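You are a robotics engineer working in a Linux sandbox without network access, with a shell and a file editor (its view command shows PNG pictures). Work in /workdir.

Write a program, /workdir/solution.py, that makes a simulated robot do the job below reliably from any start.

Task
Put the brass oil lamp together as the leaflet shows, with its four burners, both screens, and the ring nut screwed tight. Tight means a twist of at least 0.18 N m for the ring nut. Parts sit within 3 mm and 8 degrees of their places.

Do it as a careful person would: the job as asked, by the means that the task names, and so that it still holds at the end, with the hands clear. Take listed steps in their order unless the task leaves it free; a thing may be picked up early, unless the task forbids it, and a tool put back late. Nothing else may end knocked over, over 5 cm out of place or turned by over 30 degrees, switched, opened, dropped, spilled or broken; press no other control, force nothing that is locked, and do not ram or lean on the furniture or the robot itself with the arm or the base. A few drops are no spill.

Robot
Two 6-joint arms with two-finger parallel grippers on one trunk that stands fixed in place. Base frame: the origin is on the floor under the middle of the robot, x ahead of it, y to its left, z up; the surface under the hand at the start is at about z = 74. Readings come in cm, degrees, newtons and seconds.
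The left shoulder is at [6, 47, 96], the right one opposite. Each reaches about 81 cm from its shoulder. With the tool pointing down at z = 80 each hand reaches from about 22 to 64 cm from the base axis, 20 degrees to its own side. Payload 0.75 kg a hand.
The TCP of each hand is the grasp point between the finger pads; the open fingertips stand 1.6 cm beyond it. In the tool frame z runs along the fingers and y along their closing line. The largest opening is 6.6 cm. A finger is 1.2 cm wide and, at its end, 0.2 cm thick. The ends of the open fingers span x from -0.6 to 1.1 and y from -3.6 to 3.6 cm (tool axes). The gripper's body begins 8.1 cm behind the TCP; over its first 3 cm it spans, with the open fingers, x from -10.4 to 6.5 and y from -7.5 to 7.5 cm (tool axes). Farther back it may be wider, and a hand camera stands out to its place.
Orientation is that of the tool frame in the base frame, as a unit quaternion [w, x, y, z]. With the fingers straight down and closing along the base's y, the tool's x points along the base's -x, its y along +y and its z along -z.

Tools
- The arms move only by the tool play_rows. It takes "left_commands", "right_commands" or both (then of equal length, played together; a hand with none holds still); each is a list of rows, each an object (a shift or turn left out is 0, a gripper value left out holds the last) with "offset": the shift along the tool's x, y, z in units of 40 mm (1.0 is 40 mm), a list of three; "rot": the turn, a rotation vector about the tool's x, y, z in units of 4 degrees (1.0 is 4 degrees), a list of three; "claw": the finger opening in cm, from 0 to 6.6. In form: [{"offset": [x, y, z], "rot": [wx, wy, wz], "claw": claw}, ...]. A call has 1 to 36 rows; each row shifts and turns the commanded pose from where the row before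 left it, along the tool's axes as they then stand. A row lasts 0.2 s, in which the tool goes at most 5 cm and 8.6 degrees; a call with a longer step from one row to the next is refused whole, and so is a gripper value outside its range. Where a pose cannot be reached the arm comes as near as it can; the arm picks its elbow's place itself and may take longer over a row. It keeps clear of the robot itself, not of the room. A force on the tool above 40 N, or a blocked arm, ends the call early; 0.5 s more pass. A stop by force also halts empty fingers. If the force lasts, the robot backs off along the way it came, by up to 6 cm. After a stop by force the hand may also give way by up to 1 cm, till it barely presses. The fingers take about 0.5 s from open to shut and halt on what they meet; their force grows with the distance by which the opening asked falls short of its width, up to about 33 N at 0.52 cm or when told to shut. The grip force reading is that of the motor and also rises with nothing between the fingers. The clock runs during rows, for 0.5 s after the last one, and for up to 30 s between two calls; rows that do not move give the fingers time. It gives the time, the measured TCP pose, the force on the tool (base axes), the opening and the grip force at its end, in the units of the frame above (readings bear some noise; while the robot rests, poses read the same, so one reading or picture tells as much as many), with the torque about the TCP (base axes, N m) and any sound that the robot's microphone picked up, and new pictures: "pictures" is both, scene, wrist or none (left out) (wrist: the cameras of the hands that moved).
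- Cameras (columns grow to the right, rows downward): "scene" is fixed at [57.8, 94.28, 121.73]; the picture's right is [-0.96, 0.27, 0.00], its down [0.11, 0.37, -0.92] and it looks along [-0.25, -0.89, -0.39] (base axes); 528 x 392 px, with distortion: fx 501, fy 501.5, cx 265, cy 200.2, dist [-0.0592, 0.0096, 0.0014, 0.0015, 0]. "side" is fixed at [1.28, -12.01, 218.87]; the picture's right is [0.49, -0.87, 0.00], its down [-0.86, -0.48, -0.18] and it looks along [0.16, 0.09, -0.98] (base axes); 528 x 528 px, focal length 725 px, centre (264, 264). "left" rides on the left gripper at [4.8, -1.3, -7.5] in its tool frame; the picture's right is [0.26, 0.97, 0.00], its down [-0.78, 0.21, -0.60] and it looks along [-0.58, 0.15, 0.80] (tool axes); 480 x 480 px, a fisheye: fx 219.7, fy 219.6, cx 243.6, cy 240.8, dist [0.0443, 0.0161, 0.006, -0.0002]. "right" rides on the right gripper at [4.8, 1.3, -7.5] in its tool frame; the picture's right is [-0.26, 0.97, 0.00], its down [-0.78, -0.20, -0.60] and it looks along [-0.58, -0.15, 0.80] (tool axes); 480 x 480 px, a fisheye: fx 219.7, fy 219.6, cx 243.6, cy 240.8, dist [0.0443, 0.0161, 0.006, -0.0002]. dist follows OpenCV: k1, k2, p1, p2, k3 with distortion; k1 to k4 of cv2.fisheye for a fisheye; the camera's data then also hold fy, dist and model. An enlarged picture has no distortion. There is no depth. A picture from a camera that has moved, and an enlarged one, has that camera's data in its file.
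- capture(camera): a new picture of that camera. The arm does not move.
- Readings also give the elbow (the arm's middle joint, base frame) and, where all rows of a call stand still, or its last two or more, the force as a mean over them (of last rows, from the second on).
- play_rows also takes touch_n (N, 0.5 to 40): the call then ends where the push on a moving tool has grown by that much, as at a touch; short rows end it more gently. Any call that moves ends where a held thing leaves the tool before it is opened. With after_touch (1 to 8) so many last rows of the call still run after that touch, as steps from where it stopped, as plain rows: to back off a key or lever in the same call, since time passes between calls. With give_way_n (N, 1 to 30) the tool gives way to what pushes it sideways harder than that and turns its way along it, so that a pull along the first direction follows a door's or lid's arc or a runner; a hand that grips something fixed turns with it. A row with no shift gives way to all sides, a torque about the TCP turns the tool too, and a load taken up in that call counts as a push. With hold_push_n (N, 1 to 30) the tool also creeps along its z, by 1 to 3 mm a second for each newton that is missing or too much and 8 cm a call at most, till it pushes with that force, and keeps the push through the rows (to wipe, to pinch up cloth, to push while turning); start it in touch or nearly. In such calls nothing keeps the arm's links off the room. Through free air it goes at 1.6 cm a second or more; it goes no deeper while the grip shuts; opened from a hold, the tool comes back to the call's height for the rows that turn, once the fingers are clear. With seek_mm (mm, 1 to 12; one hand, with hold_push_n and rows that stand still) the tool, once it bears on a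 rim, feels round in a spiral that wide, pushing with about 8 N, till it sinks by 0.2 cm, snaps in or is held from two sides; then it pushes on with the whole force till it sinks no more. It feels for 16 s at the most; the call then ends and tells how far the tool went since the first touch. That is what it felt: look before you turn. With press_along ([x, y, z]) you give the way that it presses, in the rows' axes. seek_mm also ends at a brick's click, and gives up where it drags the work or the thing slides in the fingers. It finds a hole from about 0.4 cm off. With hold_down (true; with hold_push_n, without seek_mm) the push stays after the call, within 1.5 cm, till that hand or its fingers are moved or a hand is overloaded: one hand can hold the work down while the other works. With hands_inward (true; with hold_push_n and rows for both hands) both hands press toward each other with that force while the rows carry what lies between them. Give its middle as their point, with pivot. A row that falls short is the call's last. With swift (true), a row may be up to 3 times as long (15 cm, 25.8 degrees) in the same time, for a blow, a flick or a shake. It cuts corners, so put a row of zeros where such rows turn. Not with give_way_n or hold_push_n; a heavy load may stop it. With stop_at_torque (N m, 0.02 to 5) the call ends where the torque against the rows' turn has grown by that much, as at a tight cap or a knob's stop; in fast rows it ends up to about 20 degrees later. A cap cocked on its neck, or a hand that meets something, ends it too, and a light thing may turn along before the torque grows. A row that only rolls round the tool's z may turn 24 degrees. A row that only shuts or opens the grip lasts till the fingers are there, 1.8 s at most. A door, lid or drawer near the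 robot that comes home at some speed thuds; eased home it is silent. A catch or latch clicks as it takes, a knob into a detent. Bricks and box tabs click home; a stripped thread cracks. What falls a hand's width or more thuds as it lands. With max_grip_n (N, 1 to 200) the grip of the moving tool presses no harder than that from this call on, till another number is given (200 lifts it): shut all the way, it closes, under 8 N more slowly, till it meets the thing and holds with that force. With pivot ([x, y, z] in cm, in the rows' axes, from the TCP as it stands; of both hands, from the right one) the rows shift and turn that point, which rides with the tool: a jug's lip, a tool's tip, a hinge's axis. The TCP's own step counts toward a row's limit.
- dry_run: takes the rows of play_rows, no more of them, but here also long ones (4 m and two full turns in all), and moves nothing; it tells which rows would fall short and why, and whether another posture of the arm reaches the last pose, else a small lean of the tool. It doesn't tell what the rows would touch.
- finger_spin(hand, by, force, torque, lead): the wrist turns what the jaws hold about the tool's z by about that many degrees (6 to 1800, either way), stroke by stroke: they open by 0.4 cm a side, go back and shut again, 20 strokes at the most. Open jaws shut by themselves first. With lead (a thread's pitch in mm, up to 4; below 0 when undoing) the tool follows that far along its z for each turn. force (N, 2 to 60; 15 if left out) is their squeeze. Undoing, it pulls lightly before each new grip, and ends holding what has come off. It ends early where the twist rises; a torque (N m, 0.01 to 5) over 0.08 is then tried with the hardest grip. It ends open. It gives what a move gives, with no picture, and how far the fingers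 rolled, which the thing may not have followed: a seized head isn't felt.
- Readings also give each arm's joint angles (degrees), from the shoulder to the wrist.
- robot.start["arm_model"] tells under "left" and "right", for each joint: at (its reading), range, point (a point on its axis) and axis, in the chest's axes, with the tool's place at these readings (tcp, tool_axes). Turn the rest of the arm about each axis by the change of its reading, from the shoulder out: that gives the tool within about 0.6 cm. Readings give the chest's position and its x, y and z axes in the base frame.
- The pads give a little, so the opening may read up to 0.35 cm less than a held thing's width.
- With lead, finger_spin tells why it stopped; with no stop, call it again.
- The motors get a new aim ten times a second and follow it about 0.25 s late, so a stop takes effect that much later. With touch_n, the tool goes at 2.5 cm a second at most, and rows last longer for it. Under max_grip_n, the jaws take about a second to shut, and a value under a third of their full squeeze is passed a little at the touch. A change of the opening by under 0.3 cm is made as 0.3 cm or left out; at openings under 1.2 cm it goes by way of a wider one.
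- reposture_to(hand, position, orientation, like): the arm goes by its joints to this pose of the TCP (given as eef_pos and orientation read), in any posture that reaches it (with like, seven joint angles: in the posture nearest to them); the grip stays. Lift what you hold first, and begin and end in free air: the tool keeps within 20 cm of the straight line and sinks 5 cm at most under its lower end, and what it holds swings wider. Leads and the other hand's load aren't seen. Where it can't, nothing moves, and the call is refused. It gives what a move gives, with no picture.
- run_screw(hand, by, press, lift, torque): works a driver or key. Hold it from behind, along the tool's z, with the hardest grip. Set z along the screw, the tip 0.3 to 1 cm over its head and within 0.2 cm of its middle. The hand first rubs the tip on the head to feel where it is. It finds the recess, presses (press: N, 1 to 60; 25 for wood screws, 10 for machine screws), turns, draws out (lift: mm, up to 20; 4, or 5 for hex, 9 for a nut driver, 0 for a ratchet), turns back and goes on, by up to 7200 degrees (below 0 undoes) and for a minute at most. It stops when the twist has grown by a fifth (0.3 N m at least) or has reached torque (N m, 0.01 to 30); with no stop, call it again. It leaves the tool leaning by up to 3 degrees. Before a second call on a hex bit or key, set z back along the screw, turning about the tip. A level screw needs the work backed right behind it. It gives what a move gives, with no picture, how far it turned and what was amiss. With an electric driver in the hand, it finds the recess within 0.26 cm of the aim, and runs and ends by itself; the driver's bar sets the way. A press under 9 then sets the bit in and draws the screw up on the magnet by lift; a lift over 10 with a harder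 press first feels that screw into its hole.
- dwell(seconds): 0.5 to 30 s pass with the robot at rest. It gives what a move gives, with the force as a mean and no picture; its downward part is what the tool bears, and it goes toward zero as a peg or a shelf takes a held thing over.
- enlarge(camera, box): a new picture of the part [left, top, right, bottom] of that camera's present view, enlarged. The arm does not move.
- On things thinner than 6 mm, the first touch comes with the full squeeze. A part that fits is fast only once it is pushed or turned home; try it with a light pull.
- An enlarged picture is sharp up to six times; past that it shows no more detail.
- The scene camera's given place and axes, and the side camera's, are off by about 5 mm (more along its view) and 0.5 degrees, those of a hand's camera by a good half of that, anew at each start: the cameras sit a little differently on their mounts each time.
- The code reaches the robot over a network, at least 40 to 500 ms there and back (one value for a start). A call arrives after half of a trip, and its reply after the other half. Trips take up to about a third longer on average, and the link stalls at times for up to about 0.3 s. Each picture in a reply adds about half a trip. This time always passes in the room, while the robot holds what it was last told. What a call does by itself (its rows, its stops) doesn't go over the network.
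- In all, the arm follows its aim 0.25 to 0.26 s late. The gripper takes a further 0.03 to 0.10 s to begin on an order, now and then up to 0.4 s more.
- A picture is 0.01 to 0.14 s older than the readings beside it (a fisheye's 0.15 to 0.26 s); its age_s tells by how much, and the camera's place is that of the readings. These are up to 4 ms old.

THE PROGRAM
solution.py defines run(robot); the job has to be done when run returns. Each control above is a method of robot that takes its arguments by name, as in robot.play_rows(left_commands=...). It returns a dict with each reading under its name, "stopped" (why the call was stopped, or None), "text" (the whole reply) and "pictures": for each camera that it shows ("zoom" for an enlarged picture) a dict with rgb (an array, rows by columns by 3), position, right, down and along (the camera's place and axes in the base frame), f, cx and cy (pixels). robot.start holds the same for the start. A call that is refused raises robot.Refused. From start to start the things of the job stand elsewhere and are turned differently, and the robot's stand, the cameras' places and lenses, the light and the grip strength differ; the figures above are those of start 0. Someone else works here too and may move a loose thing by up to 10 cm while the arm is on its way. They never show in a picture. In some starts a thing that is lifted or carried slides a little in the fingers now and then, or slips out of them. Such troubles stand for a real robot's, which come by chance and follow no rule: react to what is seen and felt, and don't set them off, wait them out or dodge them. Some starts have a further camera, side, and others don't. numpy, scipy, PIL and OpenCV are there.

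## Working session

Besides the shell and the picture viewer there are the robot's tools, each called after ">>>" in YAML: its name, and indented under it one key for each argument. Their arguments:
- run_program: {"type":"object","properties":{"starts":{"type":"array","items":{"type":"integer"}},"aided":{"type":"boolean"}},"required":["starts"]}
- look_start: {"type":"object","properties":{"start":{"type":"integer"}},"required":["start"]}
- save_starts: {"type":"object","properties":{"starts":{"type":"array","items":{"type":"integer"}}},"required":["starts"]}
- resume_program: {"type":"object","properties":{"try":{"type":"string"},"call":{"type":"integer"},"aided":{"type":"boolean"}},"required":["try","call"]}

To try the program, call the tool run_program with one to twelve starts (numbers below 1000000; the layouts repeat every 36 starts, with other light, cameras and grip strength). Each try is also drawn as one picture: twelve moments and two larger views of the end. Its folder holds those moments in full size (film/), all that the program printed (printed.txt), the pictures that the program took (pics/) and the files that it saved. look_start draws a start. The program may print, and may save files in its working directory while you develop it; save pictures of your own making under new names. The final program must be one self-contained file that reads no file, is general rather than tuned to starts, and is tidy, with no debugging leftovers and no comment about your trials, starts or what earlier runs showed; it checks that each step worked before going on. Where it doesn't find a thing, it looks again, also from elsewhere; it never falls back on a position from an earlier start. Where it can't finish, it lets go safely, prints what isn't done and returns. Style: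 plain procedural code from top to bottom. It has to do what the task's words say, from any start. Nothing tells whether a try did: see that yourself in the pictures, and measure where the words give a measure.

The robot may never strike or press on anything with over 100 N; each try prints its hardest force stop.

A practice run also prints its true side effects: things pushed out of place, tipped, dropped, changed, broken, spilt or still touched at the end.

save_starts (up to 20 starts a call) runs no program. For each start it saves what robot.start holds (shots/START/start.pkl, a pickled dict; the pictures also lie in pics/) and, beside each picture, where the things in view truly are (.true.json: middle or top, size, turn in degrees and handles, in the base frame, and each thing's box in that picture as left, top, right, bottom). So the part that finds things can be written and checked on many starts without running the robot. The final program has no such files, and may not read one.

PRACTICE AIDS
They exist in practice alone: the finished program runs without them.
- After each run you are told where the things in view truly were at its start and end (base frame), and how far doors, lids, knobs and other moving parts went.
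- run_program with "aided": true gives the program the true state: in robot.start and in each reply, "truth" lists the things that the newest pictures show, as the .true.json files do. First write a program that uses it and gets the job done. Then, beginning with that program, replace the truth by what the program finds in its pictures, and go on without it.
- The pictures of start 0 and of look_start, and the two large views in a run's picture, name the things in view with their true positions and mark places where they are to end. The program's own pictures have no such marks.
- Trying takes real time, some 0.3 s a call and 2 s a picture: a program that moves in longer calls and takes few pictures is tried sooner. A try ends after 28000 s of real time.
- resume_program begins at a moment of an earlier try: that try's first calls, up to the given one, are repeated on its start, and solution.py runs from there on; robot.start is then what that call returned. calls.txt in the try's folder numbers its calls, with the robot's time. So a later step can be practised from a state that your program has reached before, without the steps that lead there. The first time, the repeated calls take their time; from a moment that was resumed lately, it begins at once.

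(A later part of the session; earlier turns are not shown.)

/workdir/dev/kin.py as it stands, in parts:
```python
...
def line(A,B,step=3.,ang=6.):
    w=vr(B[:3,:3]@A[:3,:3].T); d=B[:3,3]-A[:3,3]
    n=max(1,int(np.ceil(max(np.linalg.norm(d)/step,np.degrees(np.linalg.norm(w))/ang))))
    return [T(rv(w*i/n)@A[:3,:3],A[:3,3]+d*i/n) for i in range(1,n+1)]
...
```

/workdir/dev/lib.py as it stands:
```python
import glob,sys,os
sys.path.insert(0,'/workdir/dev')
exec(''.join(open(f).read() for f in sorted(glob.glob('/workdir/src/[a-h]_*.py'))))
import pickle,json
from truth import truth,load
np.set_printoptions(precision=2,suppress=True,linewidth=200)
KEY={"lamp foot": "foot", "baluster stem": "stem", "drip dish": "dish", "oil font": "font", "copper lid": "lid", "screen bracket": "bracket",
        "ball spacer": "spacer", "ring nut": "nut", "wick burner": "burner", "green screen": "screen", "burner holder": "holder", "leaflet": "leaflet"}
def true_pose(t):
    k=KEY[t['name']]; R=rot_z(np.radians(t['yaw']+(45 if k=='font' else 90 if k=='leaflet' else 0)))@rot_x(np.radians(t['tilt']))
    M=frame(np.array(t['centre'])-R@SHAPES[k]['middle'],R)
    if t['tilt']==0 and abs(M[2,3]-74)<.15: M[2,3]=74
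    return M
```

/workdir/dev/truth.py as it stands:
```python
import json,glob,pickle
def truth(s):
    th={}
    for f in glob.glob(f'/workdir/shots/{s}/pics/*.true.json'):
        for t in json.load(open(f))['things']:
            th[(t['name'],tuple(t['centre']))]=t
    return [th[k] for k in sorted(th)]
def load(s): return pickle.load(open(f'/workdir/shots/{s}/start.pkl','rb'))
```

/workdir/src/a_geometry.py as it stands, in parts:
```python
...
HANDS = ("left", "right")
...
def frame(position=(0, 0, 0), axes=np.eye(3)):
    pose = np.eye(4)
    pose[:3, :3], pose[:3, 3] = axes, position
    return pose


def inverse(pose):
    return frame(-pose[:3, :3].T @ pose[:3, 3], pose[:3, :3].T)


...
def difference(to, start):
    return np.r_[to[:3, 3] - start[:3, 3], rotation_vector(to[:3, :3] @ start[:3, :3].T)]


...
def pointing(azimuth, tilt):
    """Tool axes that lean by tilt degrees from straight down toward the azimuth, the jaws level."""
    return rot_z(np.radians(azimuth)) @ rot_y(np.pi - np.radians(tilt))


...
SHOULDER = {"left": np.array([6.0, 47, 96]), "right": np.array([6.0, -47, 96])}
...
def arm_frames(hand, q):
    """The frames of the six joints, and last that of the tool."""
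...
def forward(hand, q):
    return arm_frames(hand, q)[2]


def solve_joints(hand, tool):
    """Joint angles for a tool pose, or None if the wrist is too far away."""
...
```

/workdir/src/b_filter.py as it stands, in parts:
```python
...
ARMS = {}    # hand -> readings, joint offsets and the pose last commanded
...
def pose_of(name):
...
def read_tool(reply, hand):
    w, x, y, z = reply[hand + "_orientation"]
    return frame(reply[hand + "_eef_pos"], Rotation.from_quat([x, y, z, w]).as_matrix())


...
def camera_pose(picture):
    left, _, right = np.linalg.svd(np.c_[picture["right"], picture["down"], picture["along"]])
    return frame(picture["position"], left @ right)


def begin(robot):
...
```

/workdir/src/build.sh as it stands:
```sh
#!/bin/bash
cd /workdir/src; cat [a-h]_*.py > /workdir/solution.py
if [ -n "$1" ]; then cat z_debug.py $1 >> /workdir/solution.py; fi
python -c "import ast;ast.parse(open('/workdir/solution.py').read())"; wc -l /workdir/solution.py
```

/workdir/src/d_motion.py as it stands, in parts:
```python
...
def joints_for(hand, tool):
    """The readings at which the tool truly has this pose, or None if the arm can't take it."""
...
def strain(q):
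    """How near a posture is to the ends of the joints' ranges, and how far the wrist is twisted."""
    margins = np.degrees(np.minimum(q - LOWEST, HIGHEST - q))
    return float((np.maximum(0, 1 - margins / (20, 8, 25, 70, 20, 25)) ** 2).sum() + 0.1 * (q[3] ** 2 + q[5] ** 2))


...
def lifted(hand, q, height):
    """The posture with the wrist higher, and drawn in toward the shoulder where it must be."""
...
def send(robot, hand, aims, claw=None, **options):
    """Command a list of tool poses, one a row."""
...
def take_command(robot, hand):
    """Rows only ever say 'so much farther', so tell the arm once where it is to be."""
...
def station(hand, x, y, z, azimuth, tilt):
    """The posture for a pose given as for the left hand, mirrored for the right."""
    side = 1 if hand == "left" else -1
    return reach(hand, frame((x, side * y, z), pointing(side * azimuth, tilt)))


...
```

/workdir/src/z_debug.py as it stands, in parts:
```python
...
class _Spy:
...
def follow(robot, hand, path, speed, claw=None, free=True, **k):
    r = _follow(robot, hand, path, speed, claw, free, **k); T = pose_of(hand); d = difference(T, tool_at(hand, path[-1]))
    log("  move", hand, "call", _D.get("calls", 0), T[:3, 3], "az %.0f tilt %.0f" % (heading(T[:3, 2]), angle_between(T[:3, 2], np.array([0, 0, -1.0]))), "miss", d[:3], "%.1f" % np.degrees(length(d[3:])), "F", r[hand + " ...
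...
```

```bash
cd /workdir/dev; python -c "import matplotlib; print(matplotlib.__version__)"; cat > j1.py <<'E'
import pickle,numpy as np,cv2,sys
im=np.full((640,1560,3),255,np.uint8)
for r,run in enumerate(sys.argv[1:]):
    o=pickle.load(open(f'/workdir/runs/{run}/j.pkl','rb'))
    for j in range(6):
        c=np.array([130+260*j,160+320*r]); P=lambda x,y:tuple((c+np.array([x*40,-y*110])).astype(int).tolist())
        for y in(-1,-.5,0,.5,1): cv2.line(im,P(-3,y),P(3,y),(200,200,200) if y else (0,0,0))
        pts=[P(a[1][j]*2,a[1][j]-a[2][j]) for a in o if a[0]==0]
        cv2.polylines(im,[np.array(pts)],False,(0,0,0))
        for p in pts: cv2.circle(im,p,2,(0,0,0),-1)
        for a in o:
            if a[0]: cv2.circle(im,P(np.clip(a[1][j]*2,-3.1,3.1),a[1][j]-a[2][j]),3,[0,(0,0,255),(0,180,0),(255,0,0),(255,0,255)][a[0]],-1)
cv2.imwrite('g.png',im)
E
python j1.py 012_start0 012_start1
```

```text
Traceback (most recent call last):
  File "<string>", line 1, in <module>
    import matplotlib; print(matplotlib.__version__)
    ^^^^^^^^^^^^^^^^^
ModuleNotFoundError: No module named 'matplotlib'
```

View /workdir/dev/g.png

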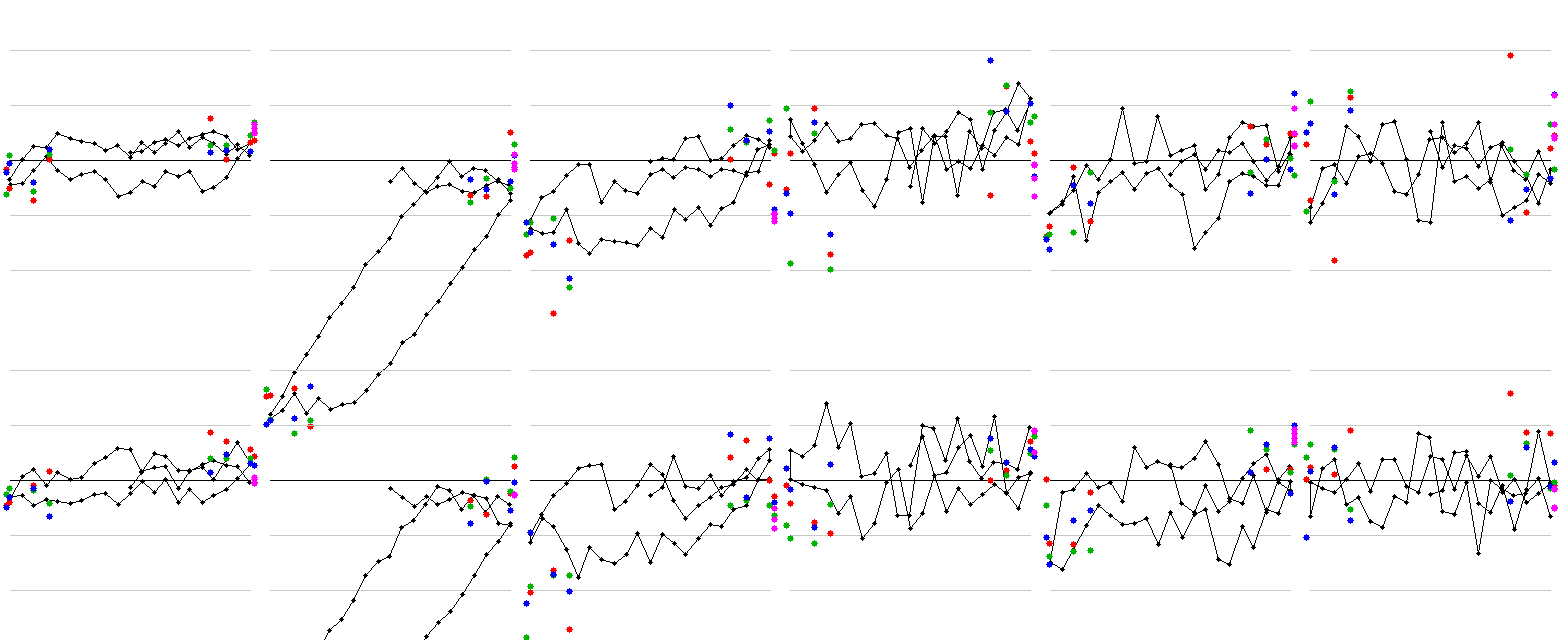

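```bash
cd /workdir/dev; cat > j2.py <<'E'
from lib import *
for run in ('012_start0','012_start1'):
    o=pickle.load(open(f'/workdir/runs/{run}/j.pkl','rb')); q0=solve_joints('left', frame((40, 8, 102), pointing(-45, 40))); print(np.degrees(q0))
    for a in o[-5:]: 
        d=difference(forward('left',q0+np.radians(a[2])),forward('left',q0+np.radians(a[1]))); print(a[1]-a[2],d[:3],np.degrees(d[3:]),a[3],a[4])
    E=np.array([a[1]-a[2] for a in o if a[0]==0])
    seg=np.r_[np.diff(E[2:11],axis=0),np.diff(E[26:32],axis=0),np.diff(E[46:53],axis=0)]
    print('sd of diffs/sqrt2',seg.std(0)/1.414); print(np.corrcoef(seg.T))
    P,A,T=arm_frames('left',q0); J=np.c_[np.cross(A,T[:3,3]-P),A].T; C=np.radians(seg)@J.T; print('cart',C.std(0)/1.414*[1,1,1,57,57,57])
    print('lag1',[round(np.corrcoef(seg[1:,j],seg[:-1,j])[0,1],2) for j in range(6)])
E
python j2.py; grep -n "" /workdir/runs/012_start0/calls.txt | tail -3
```

```text
[-50.21   7.63  97.11   5.77  35.51  -8.69]
[ 0.33  0.04 -0.45 -0.15  0.61  0.59] [-0.22 -0.17 -0.15] [-0.32 -0.02  0.04] [0.9, -1.6, 4.0] 80.0
[ 0.32  0.05 -0.53 -0.34  0.46  0.59] [-0.24 -0.08 -0.22] [-0.04 -0.01 -0.01] [-1.2, -0.7, 3.1] 80.8
[ 0.28 -0.04 -0.56 -0.17  0.24  0.32] [-0.29 -0.01 -0.36] [ 0.22  0.24 -0.1 ] [-3.7, 3.5, 2.0] 81.6
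[ 0.25 -0.07 -0.49 -0.05  0.12  0.21] [-0.29 -0.   -0.37] [ 0.27  0.34 -0.11] [-2.7, 3.4, 0.6] 82.4
[ 0.24 -0.09 -0.49 -0.05  0.13  0.2 ] [-0.28 -0.   -0.38] [ 0.27  0.34 -0.11] [-3.4, 2.4, 1.4] 83.2
sd of diffs/sqrt2 [0.06 0.07 0.09 0.17 0.17 0.17]
[[ 1.   -0.48  0.5  -0.75 -0.48  0.88]
 [-0.48  1.   -0.49  0.52  0.54 -0.58]
 [ 0.5  -0.49  1.   -0.26 -0.75  0.34]
 [-0.75  0.52 -0.26  1.    0.3  -0.84]
 [-0.48  0.54 -0.75  0.3   1.   -0.41]
 [ 0.88 -0.58  0.34 -0.84 -0.41  1.  ]]
cart [0.03 0.03 0.07 0.14 0.12 0.06]
lag1 [np.float64(-0.14), np.float64(-0.64), np.float64(-0.19), np.float64(-0.14), np.float64(-0.38), np.float64(-0.14)]
[-50.21   7.63  97.11   5.77  35.51  -8.69]
[ 0.14 -0.02 -0.21  0.21  0.5   0.16] [-0.1  -0.16 -0.08] [-0.41  0.04  0.01] [1.2, -1.7, 4.1] 82.6
[-0.02 -0.14 -0.26  0.45  0.34 -0.26] [-0.09 -0.04 -0.25] [-0.15  0.29 -0.08] [0.3, -1.5, 4.2] 83.5
[-0.03 -0.13 -0.36  0.45  0.43 -0.25] [-0.1  -0.02 -0.29] [-0.15  0.29 -0.08] [0.2, -1.4, 3.7] 84.3
[ 0.02 -0.13 -0.36  0.25  0.37 -0.08] [-0.11 -0.01 -0.3 ] [-0.05  0.25 -0.05] [0.7, -1.4, 3.7] 85.2
[ 0.   -0.14 -0.44  0.25  0.46 -0.09] [-0.11  0.01 -0.34] [-0.05  0.24 -0.05] [0.2, 0.2, 2.0] 86.0
sd of diffs/sqrt2 [0.07 0.08 0.11 0.19 0.14 0.22]
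[[ 1.   -0.05  0.06 -0.82 -0.13  0.87]
 [-0.05  1.   -0.69 -0.03  0.66  0.05]
 [ 0.06 -0.69  1.    0.19 -0.62 -0.17]
 [-0.82 -0.03  0.19  1.    0.05 -0.84]
 [-0.13  0.66 -0.62  0.05  1.   -0.09]
 [ 0.87  0.05 -0.17 -0.84 -0.09  1.  ]]
cart [0.03 0.04 0.07 0.13 0.12 0.08]
lag1 [np.float64(-0.12), np.float64(-0.31), np.float64(-0.22), np.float64(-0.36), np.float64(-0.22), np.float64(-0.29)]
81:81 81.6 s play_rows
82:82 82.4 s play_rows
83:83 83.2 s play_rows
```

```bash
cd /workdir/dev; cat > j3.py <<'E'
from lib import *
E=[]
for s in range(36):
    st=load(s)
    for h in HANDS:
        a=np.array(st[h+'_joint angles'])[[0,1,3,4,5,6]]; q=np.degrees(solve_joints(h,read_tool(st,h)))
        sg=np.array([-1,1,1,-1,1,-1]) if h=='left' else np.ones(6)
        if s<3: print(h,a,q)
        T=forward(h,np.radians(a*sg)); d=difference(read_tool(st,h),T)
        cam=camera_pose(st['pictures'][h]); m=difference(inverse(read_tool(st,h))@cam,np.eye(4)); m2=difference(inverse(T)@cam,np.eye(4))
        E.append(np.r_[q-a*sg,d[:3],np.degrees(d[3:]),m[:3],np.degrees(m[3:]),m2[:3],np.degrees(m2[3:])])
E=np.array(E); print(E[::2].mean(0).reshape(4,6),'\n',E[::2].std(0).reshape(4,6))
E
python j3.py
```

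```text
left [52.3 19.4 78.5  0.  83.  52.2] [-52.28  19.27  78.61   0.06  82.94 -52.29]
right [51.2 13.  77.3  0.  90.3 51.1] [51.28 12.89 77.44 -0.11 90.17 51.28]
left [53.  22.4 64.7  0.  93.7 52.9] [-52.96  22.27  64.86  -0.02  93.6  -52.85]
right [59.9 11.2 74.7  0.2 94.8 59.8] [59.93 11.12 74.84  0.11 94.76 59.83]
left [41.2 11.  91.   0.1 78.8 41.1] [-41.24  10.85  91.18   0.05  78.78 -41.25]
right [60.4 16.6 64.5  0.1 99.5 60.2] [60.36 16.52 64.55  0.07 99.5  60.26]
[[ -0.01  -0.13   0.16   0.04  -0.09  -0.04]
 [ -0.02   0.03   0.02  -0.02  -0.07   0.04]
 [  4.83  -1.27  -7.43 -31.16 -23.95  72.42]
 [  4.85  -1.24  -7.44 -31.19 -24.01  72.37]] 
 [[0.04 0.05 0.08 0.06 0.08 0.06]
 [0.02 0.02 0.03 0.07 0.07 0.05]
 [0.06 0.05 0.02 0.07 0.08 0.07]
 [0.06 0.06 0.03 0.06 0.07 0.06]]
```

```bash
cd /workdir/src; cat > x_j2.py <<'E'
def run(robot):
    robot = _Spy(robot); out = []
    begin(robot); rng = np.random.default_rng(int(robot.start["left_eef_pos"][0] * 100))
    for hand in HANDS:
        arm = ARMS[hand]; side = 1 if hand == "left" else -1
        follow(robot, hand, [lifted(hand, arm["joints"], 8), station(hand, 30, 42, 106, 0, 10)], 16); take_command(robot, hand)
    for hand in HANDS:
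        arm = ARMS[hand]; side = 1 if hand == "left" else -1; n = 0
        while n < 14:
            az, r = rng.uniform(-60, -5), rng.uniform(28, 72)
            p = SHOULDER[hand] + (r * np.cos(np.radians(az)), side * r * np.sin(np.radians(az)), rng.uniform(-11, 10))
            q = joints_for(hand, frame(p, pointing(side * az + rng.uniform(-40, 40), rng.uniform(0, 55))))
            if q is None or strain(q) > 0.8 or not 24 < p[0] < 52 or side * p[1] < 22 and p[2] < 101: continue
            n += 1
            follow(robot, hand, [lifted(hand, arm["joints"], max(0, 104 - pose_of(hand)[2, 3])), lifted(hand, q, max(0, 104 - p[2])), q], 20)
            for s in (-1, 1, -1, 1):
                a = solve_joints(hand, arm["command"]); b = q + np.radians([1, 2, 1.2, 1.5, 1.5, 1.5]) * s + np.radians([0, -1, -0.3, 0, 0, 0]); before = arm["joints"]
                rp = send(robot, hand, [forward(hand, x) for x in np.linspace(a, b, 5)[1:]] + [forward(hand, b)])
                out.append((hand, s, solve_joints(hand, arm["command"]), arm["joints"], before, rp[hand + "_wrist_force"]))
        follow(robot, hand, [lifted(hand, arm["joints"], max(0, 106 - pose_of(hand)[2, 3])), station(hand, 30, 42, 106, 0, 10)], 20)
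    _pickle.dump(out, open("j.pkl", "wb"))
E
./build.sh x_j2.py
```

```text
1491 /workdir/solution.py
```

>>> run_program:
  starts: [0,1,2]
  aided: true

```text
start 0: the program ran to its end; ended at 292 s after 146 calls; force stops 0; side effects: none; picture: runs/013_start0/film.png
truly, at the start (base frame, cm): lamp foot middle [27.6, -0.4, 84.5], turned -89.0 degrees; baluster stem middle [20.4, 19.4, 76.2], turned -78.0 degrees; drip dish middle [30.9, 36.5, 75.2], turned 148.0 degrees; oil font middle [37.8, 18.6, 76.1], turned -2.0 degrees; wick burner middle [43.1, 4.8, 75.6], turned 166.0 degrees; wick burner middle [34.1, 9.1, 75.6], turned 20.0 degrees; wick burner middle [28.4, 14.6, 75.6], turned 82.0 degrees; wick burner middle [42.6, -31.1, 75.6], turned -30.0 degrees; copper lid middle [49.7, 27.9, 74.9], turned -88.0 degrees; screen bracket middle [26.5, -29.0, 74.7], turned 12.0 degrees; ball spacer middle [52.0, -27.6, 75.4], turned 48.0 degrees; green screen middle [37.1, -12.7, 78.2], turned -87.0 degrees; green screen middle [37.4, -18.7, 78.2], turned -87.0 degrees; ring nut middle [39.4, -2.5, 74.9], turned -165.0 degrees; burner holder middle [31.5, -15.7, 74.8], turned -87.0 degrees; leaflet middle [69.3, 0.9, 87.3], turned -76.0 degrees
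truly, at the end (base frame, cm): lamp foot middle [27.6, -0.4, 84.5], turned -89.0 degrees; baluster stem middle [20.4, 19.4, 76.2], turned -78.0 degrees; drip dish middle [30.9, 36.5, 75.2], turned 148.0 degrees; oil font middle [37.8, 18.6, 76.1], turned -2.0 degrees; wick burner middle [43.1, 4.8, 75.6], turned 166.0 degrees; wick burner middle [34.1, 9.1, 75.6], turned 20.0 degrees; wick burner middle [28.4, 14.6, 75.6], turned 82.0 degrees; wick burner middle [42.6, -31.1, 75.6], turned -30.0 degrees; copper lid middle [49.7, 27.9, 74.9], turned -88.0 degrees; screen bracket middle [26.5, -29.0, 74.7], turned 12.0 degrees; ball spacer middle [52.0, -27.6, 75.4], turned 48.0 degrees; green screen middle [37.1, -12.7, 78.2], turned -87.0 degrees; green screen middle [37.4, -18.7, 78.2], turned -87.0 degrees; ring nut middle [39.4, -2.5, 74.9], turned -165.0 degrees; burner holder middle [31.5, -15.7, 74.8], turned -87.0 degrees

start 1: the program ran to its end; ended at 297 s after 146 calls; force stops 0; side effects: none; picture: runs/013_start1/film.png
truly, at the start (base frame, cm): lamp foot middle [52.6, 7.1, 84.5], turned -7.0 degrees; baluster stem middle [35.8, 7.2, 76.2], turned -141.0 degrees; drip dish middle [34.1, 37.7, 75.2], turned 84.0 degrees; oil font middle [52.3, 24.0, 76.1], turned 41.0 degrees; wick burner middle [31.7, 26.5, 75.6], turned -160.0 degrees; wick burner middle [36.1, -23.0, 75.6], turned -147.0 degrees; wick burner middle [46.2, -22.5, 75.6], turned -129.0 degrees; wick burner middle [42.0, -0.9, 75.6], turned 38.0 degrees; copper lid middle [55.2, 47.1, 74.9], turned -86.0 degrees; screen bracket middle [57.6, -13.3, 74.7], turned -116.0 degrees; ball spacer middle [48.8, -17.4, 75.4], turned 151.0 degrees; green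 screen middle [39.5, -8.0, 78.2], turned -76.0 degrees; green screen middle [40.9, -13.8, 78.2], turned -76.0 degrees; ring nut middle [38.7, -31.7, 74.9], turned 142.0 degrees; burner holder middle [34.6, -12.0, 74.8], turned -76.0 degrees
truly, at the end (base frame, cm): lamp foot middle [52.6, 7.1, 84.5], turned -7.0 degrees; baluster stem middle [35.8, 7.2, 76.2], turned -141.0 degrees; drip dish middle [34.1, 37.7, 75.2], turned 84.0 degrees; oil font middle [52.3, 24.0, 76.1], turned 41.0 degrees; wick burner middle [31.7, 26.5, 75.6], turned -160.0 degrees; wick burner middle [36.1, -23.0, 75.6], turned -147.0 degrees; wick burner middle [46.2, -22.5, 75.6], turned -129.0 degrees; wick burner middle [42.0, -0.9, 75.6], turned 38.0 degrees; copper lid middle [55.2, 47.1, 74.9], turned -86.0 degrees; screen bracket middle [57.6, -13.3, 74.7], turned -116.0 degrees; ball spacer middle [48.8, -17.4, 75.4], turned 151.0 degrees; green screen middle [39.5, -8.0, 78.2], turned -76.0 degrees; green screen middle [40.9, -13.8, 78.2], turned -76.0 degrees; ring nut middle [38.7, -31.7, 74.9], turned 142.0 degrees; burner holder middle [34.6, -12.0, 74.8], turned -76.0 degrees

start 2: the program ran to its end; ended at 303 s after 146 calls; force stops 0; side effects: none; picture: runs/013_start2/film.png
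truly, at the start (base frame, cm): lamp foot middle [38.2, 9.9, 84.5], turned 169.0 degrees; baluster stem middle [49.9, 4.1, 76.2], turned 169.0 degrees; drip dish middle [34.8, 39.9, 75.2], turned 122.0 degrees; oil font middle [54.1, 26.2, 76.1], turned 10.0 degrees; wick burner middle [24.6, 15.5, 75.6], turned -116.0 degrees; wick burner middle [53.5, -14.8, 75.6], turned -152.0 degrees; wick burner middle [44.2, 25.3, 75.6], turned 70.0 degrees; wick burner middle [49.4, 9.4, 75.6], turned 85.0 degrees; copper lid middle [60.3, 39.8, 74.9], turned -71.0 degrees; screen bracket middle [48.5, -24.8, 74.7], turned 31.0 degrees; ball spacer middle [27.9, -22.3, 75.4], turned -127.0 degrees; green screen middle [41.1, -5.0, 78.2], turned -91.0 degrees; green screen middle [41.0, -11.0, 78.2], turned -91.0 degrees; ring nut middle [61.1, -6.3, 74.9], turned 72.0 degrees; burner holder middle [35.3, -7.6, 74.8], turned -91.0 degrees; leaflet middle [76.4, 5.1, 87.3], turned -90.0 degrees
truly, at the end (base frame, cm): lamp foot middle [34.1, 13.8, 84.5], turned 167.0 degrees; baluster stem middle [49.9, 4.1, 76.2], turned 169.0 degrees; drip dish middle [34.8, 39.9, 75.2], turned 122.0 degrees; oil font middle [54.1, 26.2, 76.1], turned 10.0 degrees; wick burner middle [24.6, 15.5, 75.6], turned -116.0 degrees; wick burner middle [53.5, -14.8, 75.6], turned -152.0 degrees; wick burner middle [44.2, 25.3, 75.6], turned 70.0 degrees; wick burner middle [49.4, 9.4, 75.6], turned 85.0 degrees; copper lid middle [60.3, 39.8, 74.9], turned -71.0 degrees; screen bracket middle [48.5, -24.8, 74.7], turned 31.0 degrees; ball spacer middle [27.9, -22.3, 75.4], turned -127.0 degrees; green screen middle [41.1, -5.0, 78.2], turned -91.0 degrees; green screen middle [41.0, -11.0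, 78.2], turned -91.0 degrees; ring nut middle [61.1, -6.3, 74.9], turned 72.0 degrees
```

```bash
cd /workdir/dev; cat > j4.py <<'E'
from lib import *
for run in ('013_start0','013_start1','013_start2'):
  O=pickle.load(open(f'/workdir/runs/{run}/j.pkl','rb'))
  for h in HANDS:
    o=[a for i,a in enumerate(O) if a[0]==h and i%4]; txt=[]
    for j in range(6):
        X=[];Y=[]
        for _,s,c,q,b,F in o:
            P,A,T=arm_frames(h,q); lev=lambda p:np.cross(A[j],p-P[j])[2]*-1/30
            g=lev(P[4]+T[:3,2]*7)+(0.75*lev(P[2]) if j==1 else 0) if j in(1,2) else lev(T[:3,3])
            if abs(q[j]-b[j])>0.002: X.append([1,g,s,s*abs(g)]); Y.append(np.degrees(c[j]-q[j]))
        X=np.array(X);Y=np.array(Y); th=np.linalg.solve(X.T@X+1e-3*np.eye(4),X.T@Y); txt.append('%s %.2f'%(th,(X@th-Y).std()))
    print(run[-1],h[0],' | '.join(txt))
E
python j4.py
```

```text
0 l [0.06 0.   0.16 0.  ] 0.15 | [-0.14 -0.57  0.4   0.37] 0.15 | [-0.25 -0.25  0.36  0.1 ] 0.15 | [ 0.06 -0.84  0.15  0.18] 0.32 | [ 0.07 -0.31  0.19 -0.03] 0.18 | [ 0.01  0.    0.08 -0.  ] 0.40
0 r [0.02 0.   0.14 0.  ] 0.14 | [-0.06 -0.62  0.4   0.36] 0.15 | [ 0.38 -0.85 -0.14  0.47] 0.18 | [-0.09 -1.11  0.1   0.33] 0.27 | [-0.02 -0.42  0.31 -0.18] 0.16 | [0.14 0.   0.07 0.  ] 0.39
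1 l [0.02 0.   0.1  0.  ] 0.17 | [-0.03 -0.66  0.36  0.47] 0.13 | [ 0.48 -0.99  0.21  0.2 ] 0.19 | [0.05 0.25 0.06 0.63] 0.26 | [ 0.05 -0.27  0.24  0.08] 0.25 | [-0.04  0.    0.11  0.  ] 0.33
1 r [-0.06  0.    0.11  0.  ] 0.17 | [-0.19 -0.55  0.42  0.35] 0.16 | [-0.21 -0.06  0.5  -0.08] 0.14 | [ 0.01 -1.82  0.28 -1.17] 0.38 | [-0.04 -0.47  0.24  0.06] 0.20 | [-0.02  0.    0.1   0.  ] 0.53
2 l [-0.07  0.    0.1   0.  ] 0.13 | [-0.1  -0.62  0.44  0.3 ] 0.14 | [-0.13 -0.15  0.53 -0.1 ] 0.14 | [ 0.05 -1.46  0.17  0.02] 0.27 | [ 0.05 -0.83  0.1   0.76] 0.17 | [-0.15 -0.    0.05 -0.  ] 0.39
2 r [-0.04  0.    0.16  0.  ] 0.13 | [-0.29 -0.56  0.55  0.31] 0.12 | [ 0.12 -0.49  0.44 -0.01] 0.14 | [ 0.13 -0.62  0.04  0.69] 0.36 | [ 0.05 -0.29  0.2  -0.09] 0.18 | [-0.12 -0.    0.1   0.  ] 0.41
```

```bash
cd /workdir/dev; cat > j5.py <<'E'
from lib import *
O=sum([pickle.load(open(f'/workdir/runs/013_start{s}/j.pkl','rb')) for s in range(3)],[])
o=[a for i,a in enumerate(O) if i%4]
for j in range(6):
    X=[];Y=[];Tq=[]
    for h,s,c,q,b,F in o:
        P,A,T=arm_frames(h,q); L=np.cross(A[j],P[4]+T[:3,2]*7-P[j])[2]+(0.75*np.cross(A[j],P[2]-P[j])[2] if j==1 else 0); g=-L/30
        if abs(q[j]-b[j])>0.002: X.append([g,s,s*abs(g)]); Y.append(np.degrees(c[j]-q[j])); Tq.append(np.cross(A[j],T[:3,3]-P[j])@F/100)
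    X=np.array(X);Y=np.array(Y); th=np.linalg.solve(X.T@X+1e-3*np.eye(3),X.T@Y); k=np.linalg.lstsq(np.c_[Y,X[:,0]],Tq,rcond=None)[0]
    print(j,th,(X@th-Y).std().round(2),'Nm/deg',k,(np.c_[Y,X[:,0]]@k-Tq).std().round(2))
E
python j5.py
```

```text
0 [0.   0.13 0.  ] 0.16 Nm/deg [-0.67  0.  ] 0.32
1 [-0.69  0.41  0.37] 0.16 Nm/deg [-1.78 -0.96] 0.45
2 [-0.4   0.41  0.  ] 0.19 Nm/deg [-2.96 -1.15] 0.78
3 [-3.13  0.13  0.59] 0.34 Nm/deg [-0.11 -1.37] 0.23
4 [-0.99  0.23  0.2 ] 0.2 Nm/deg [-0.55 -1.47] 0.37
5 [ 0.    0.08 -0.  ] 0.43 Nm/deg [-0.  0.] 0.0
```

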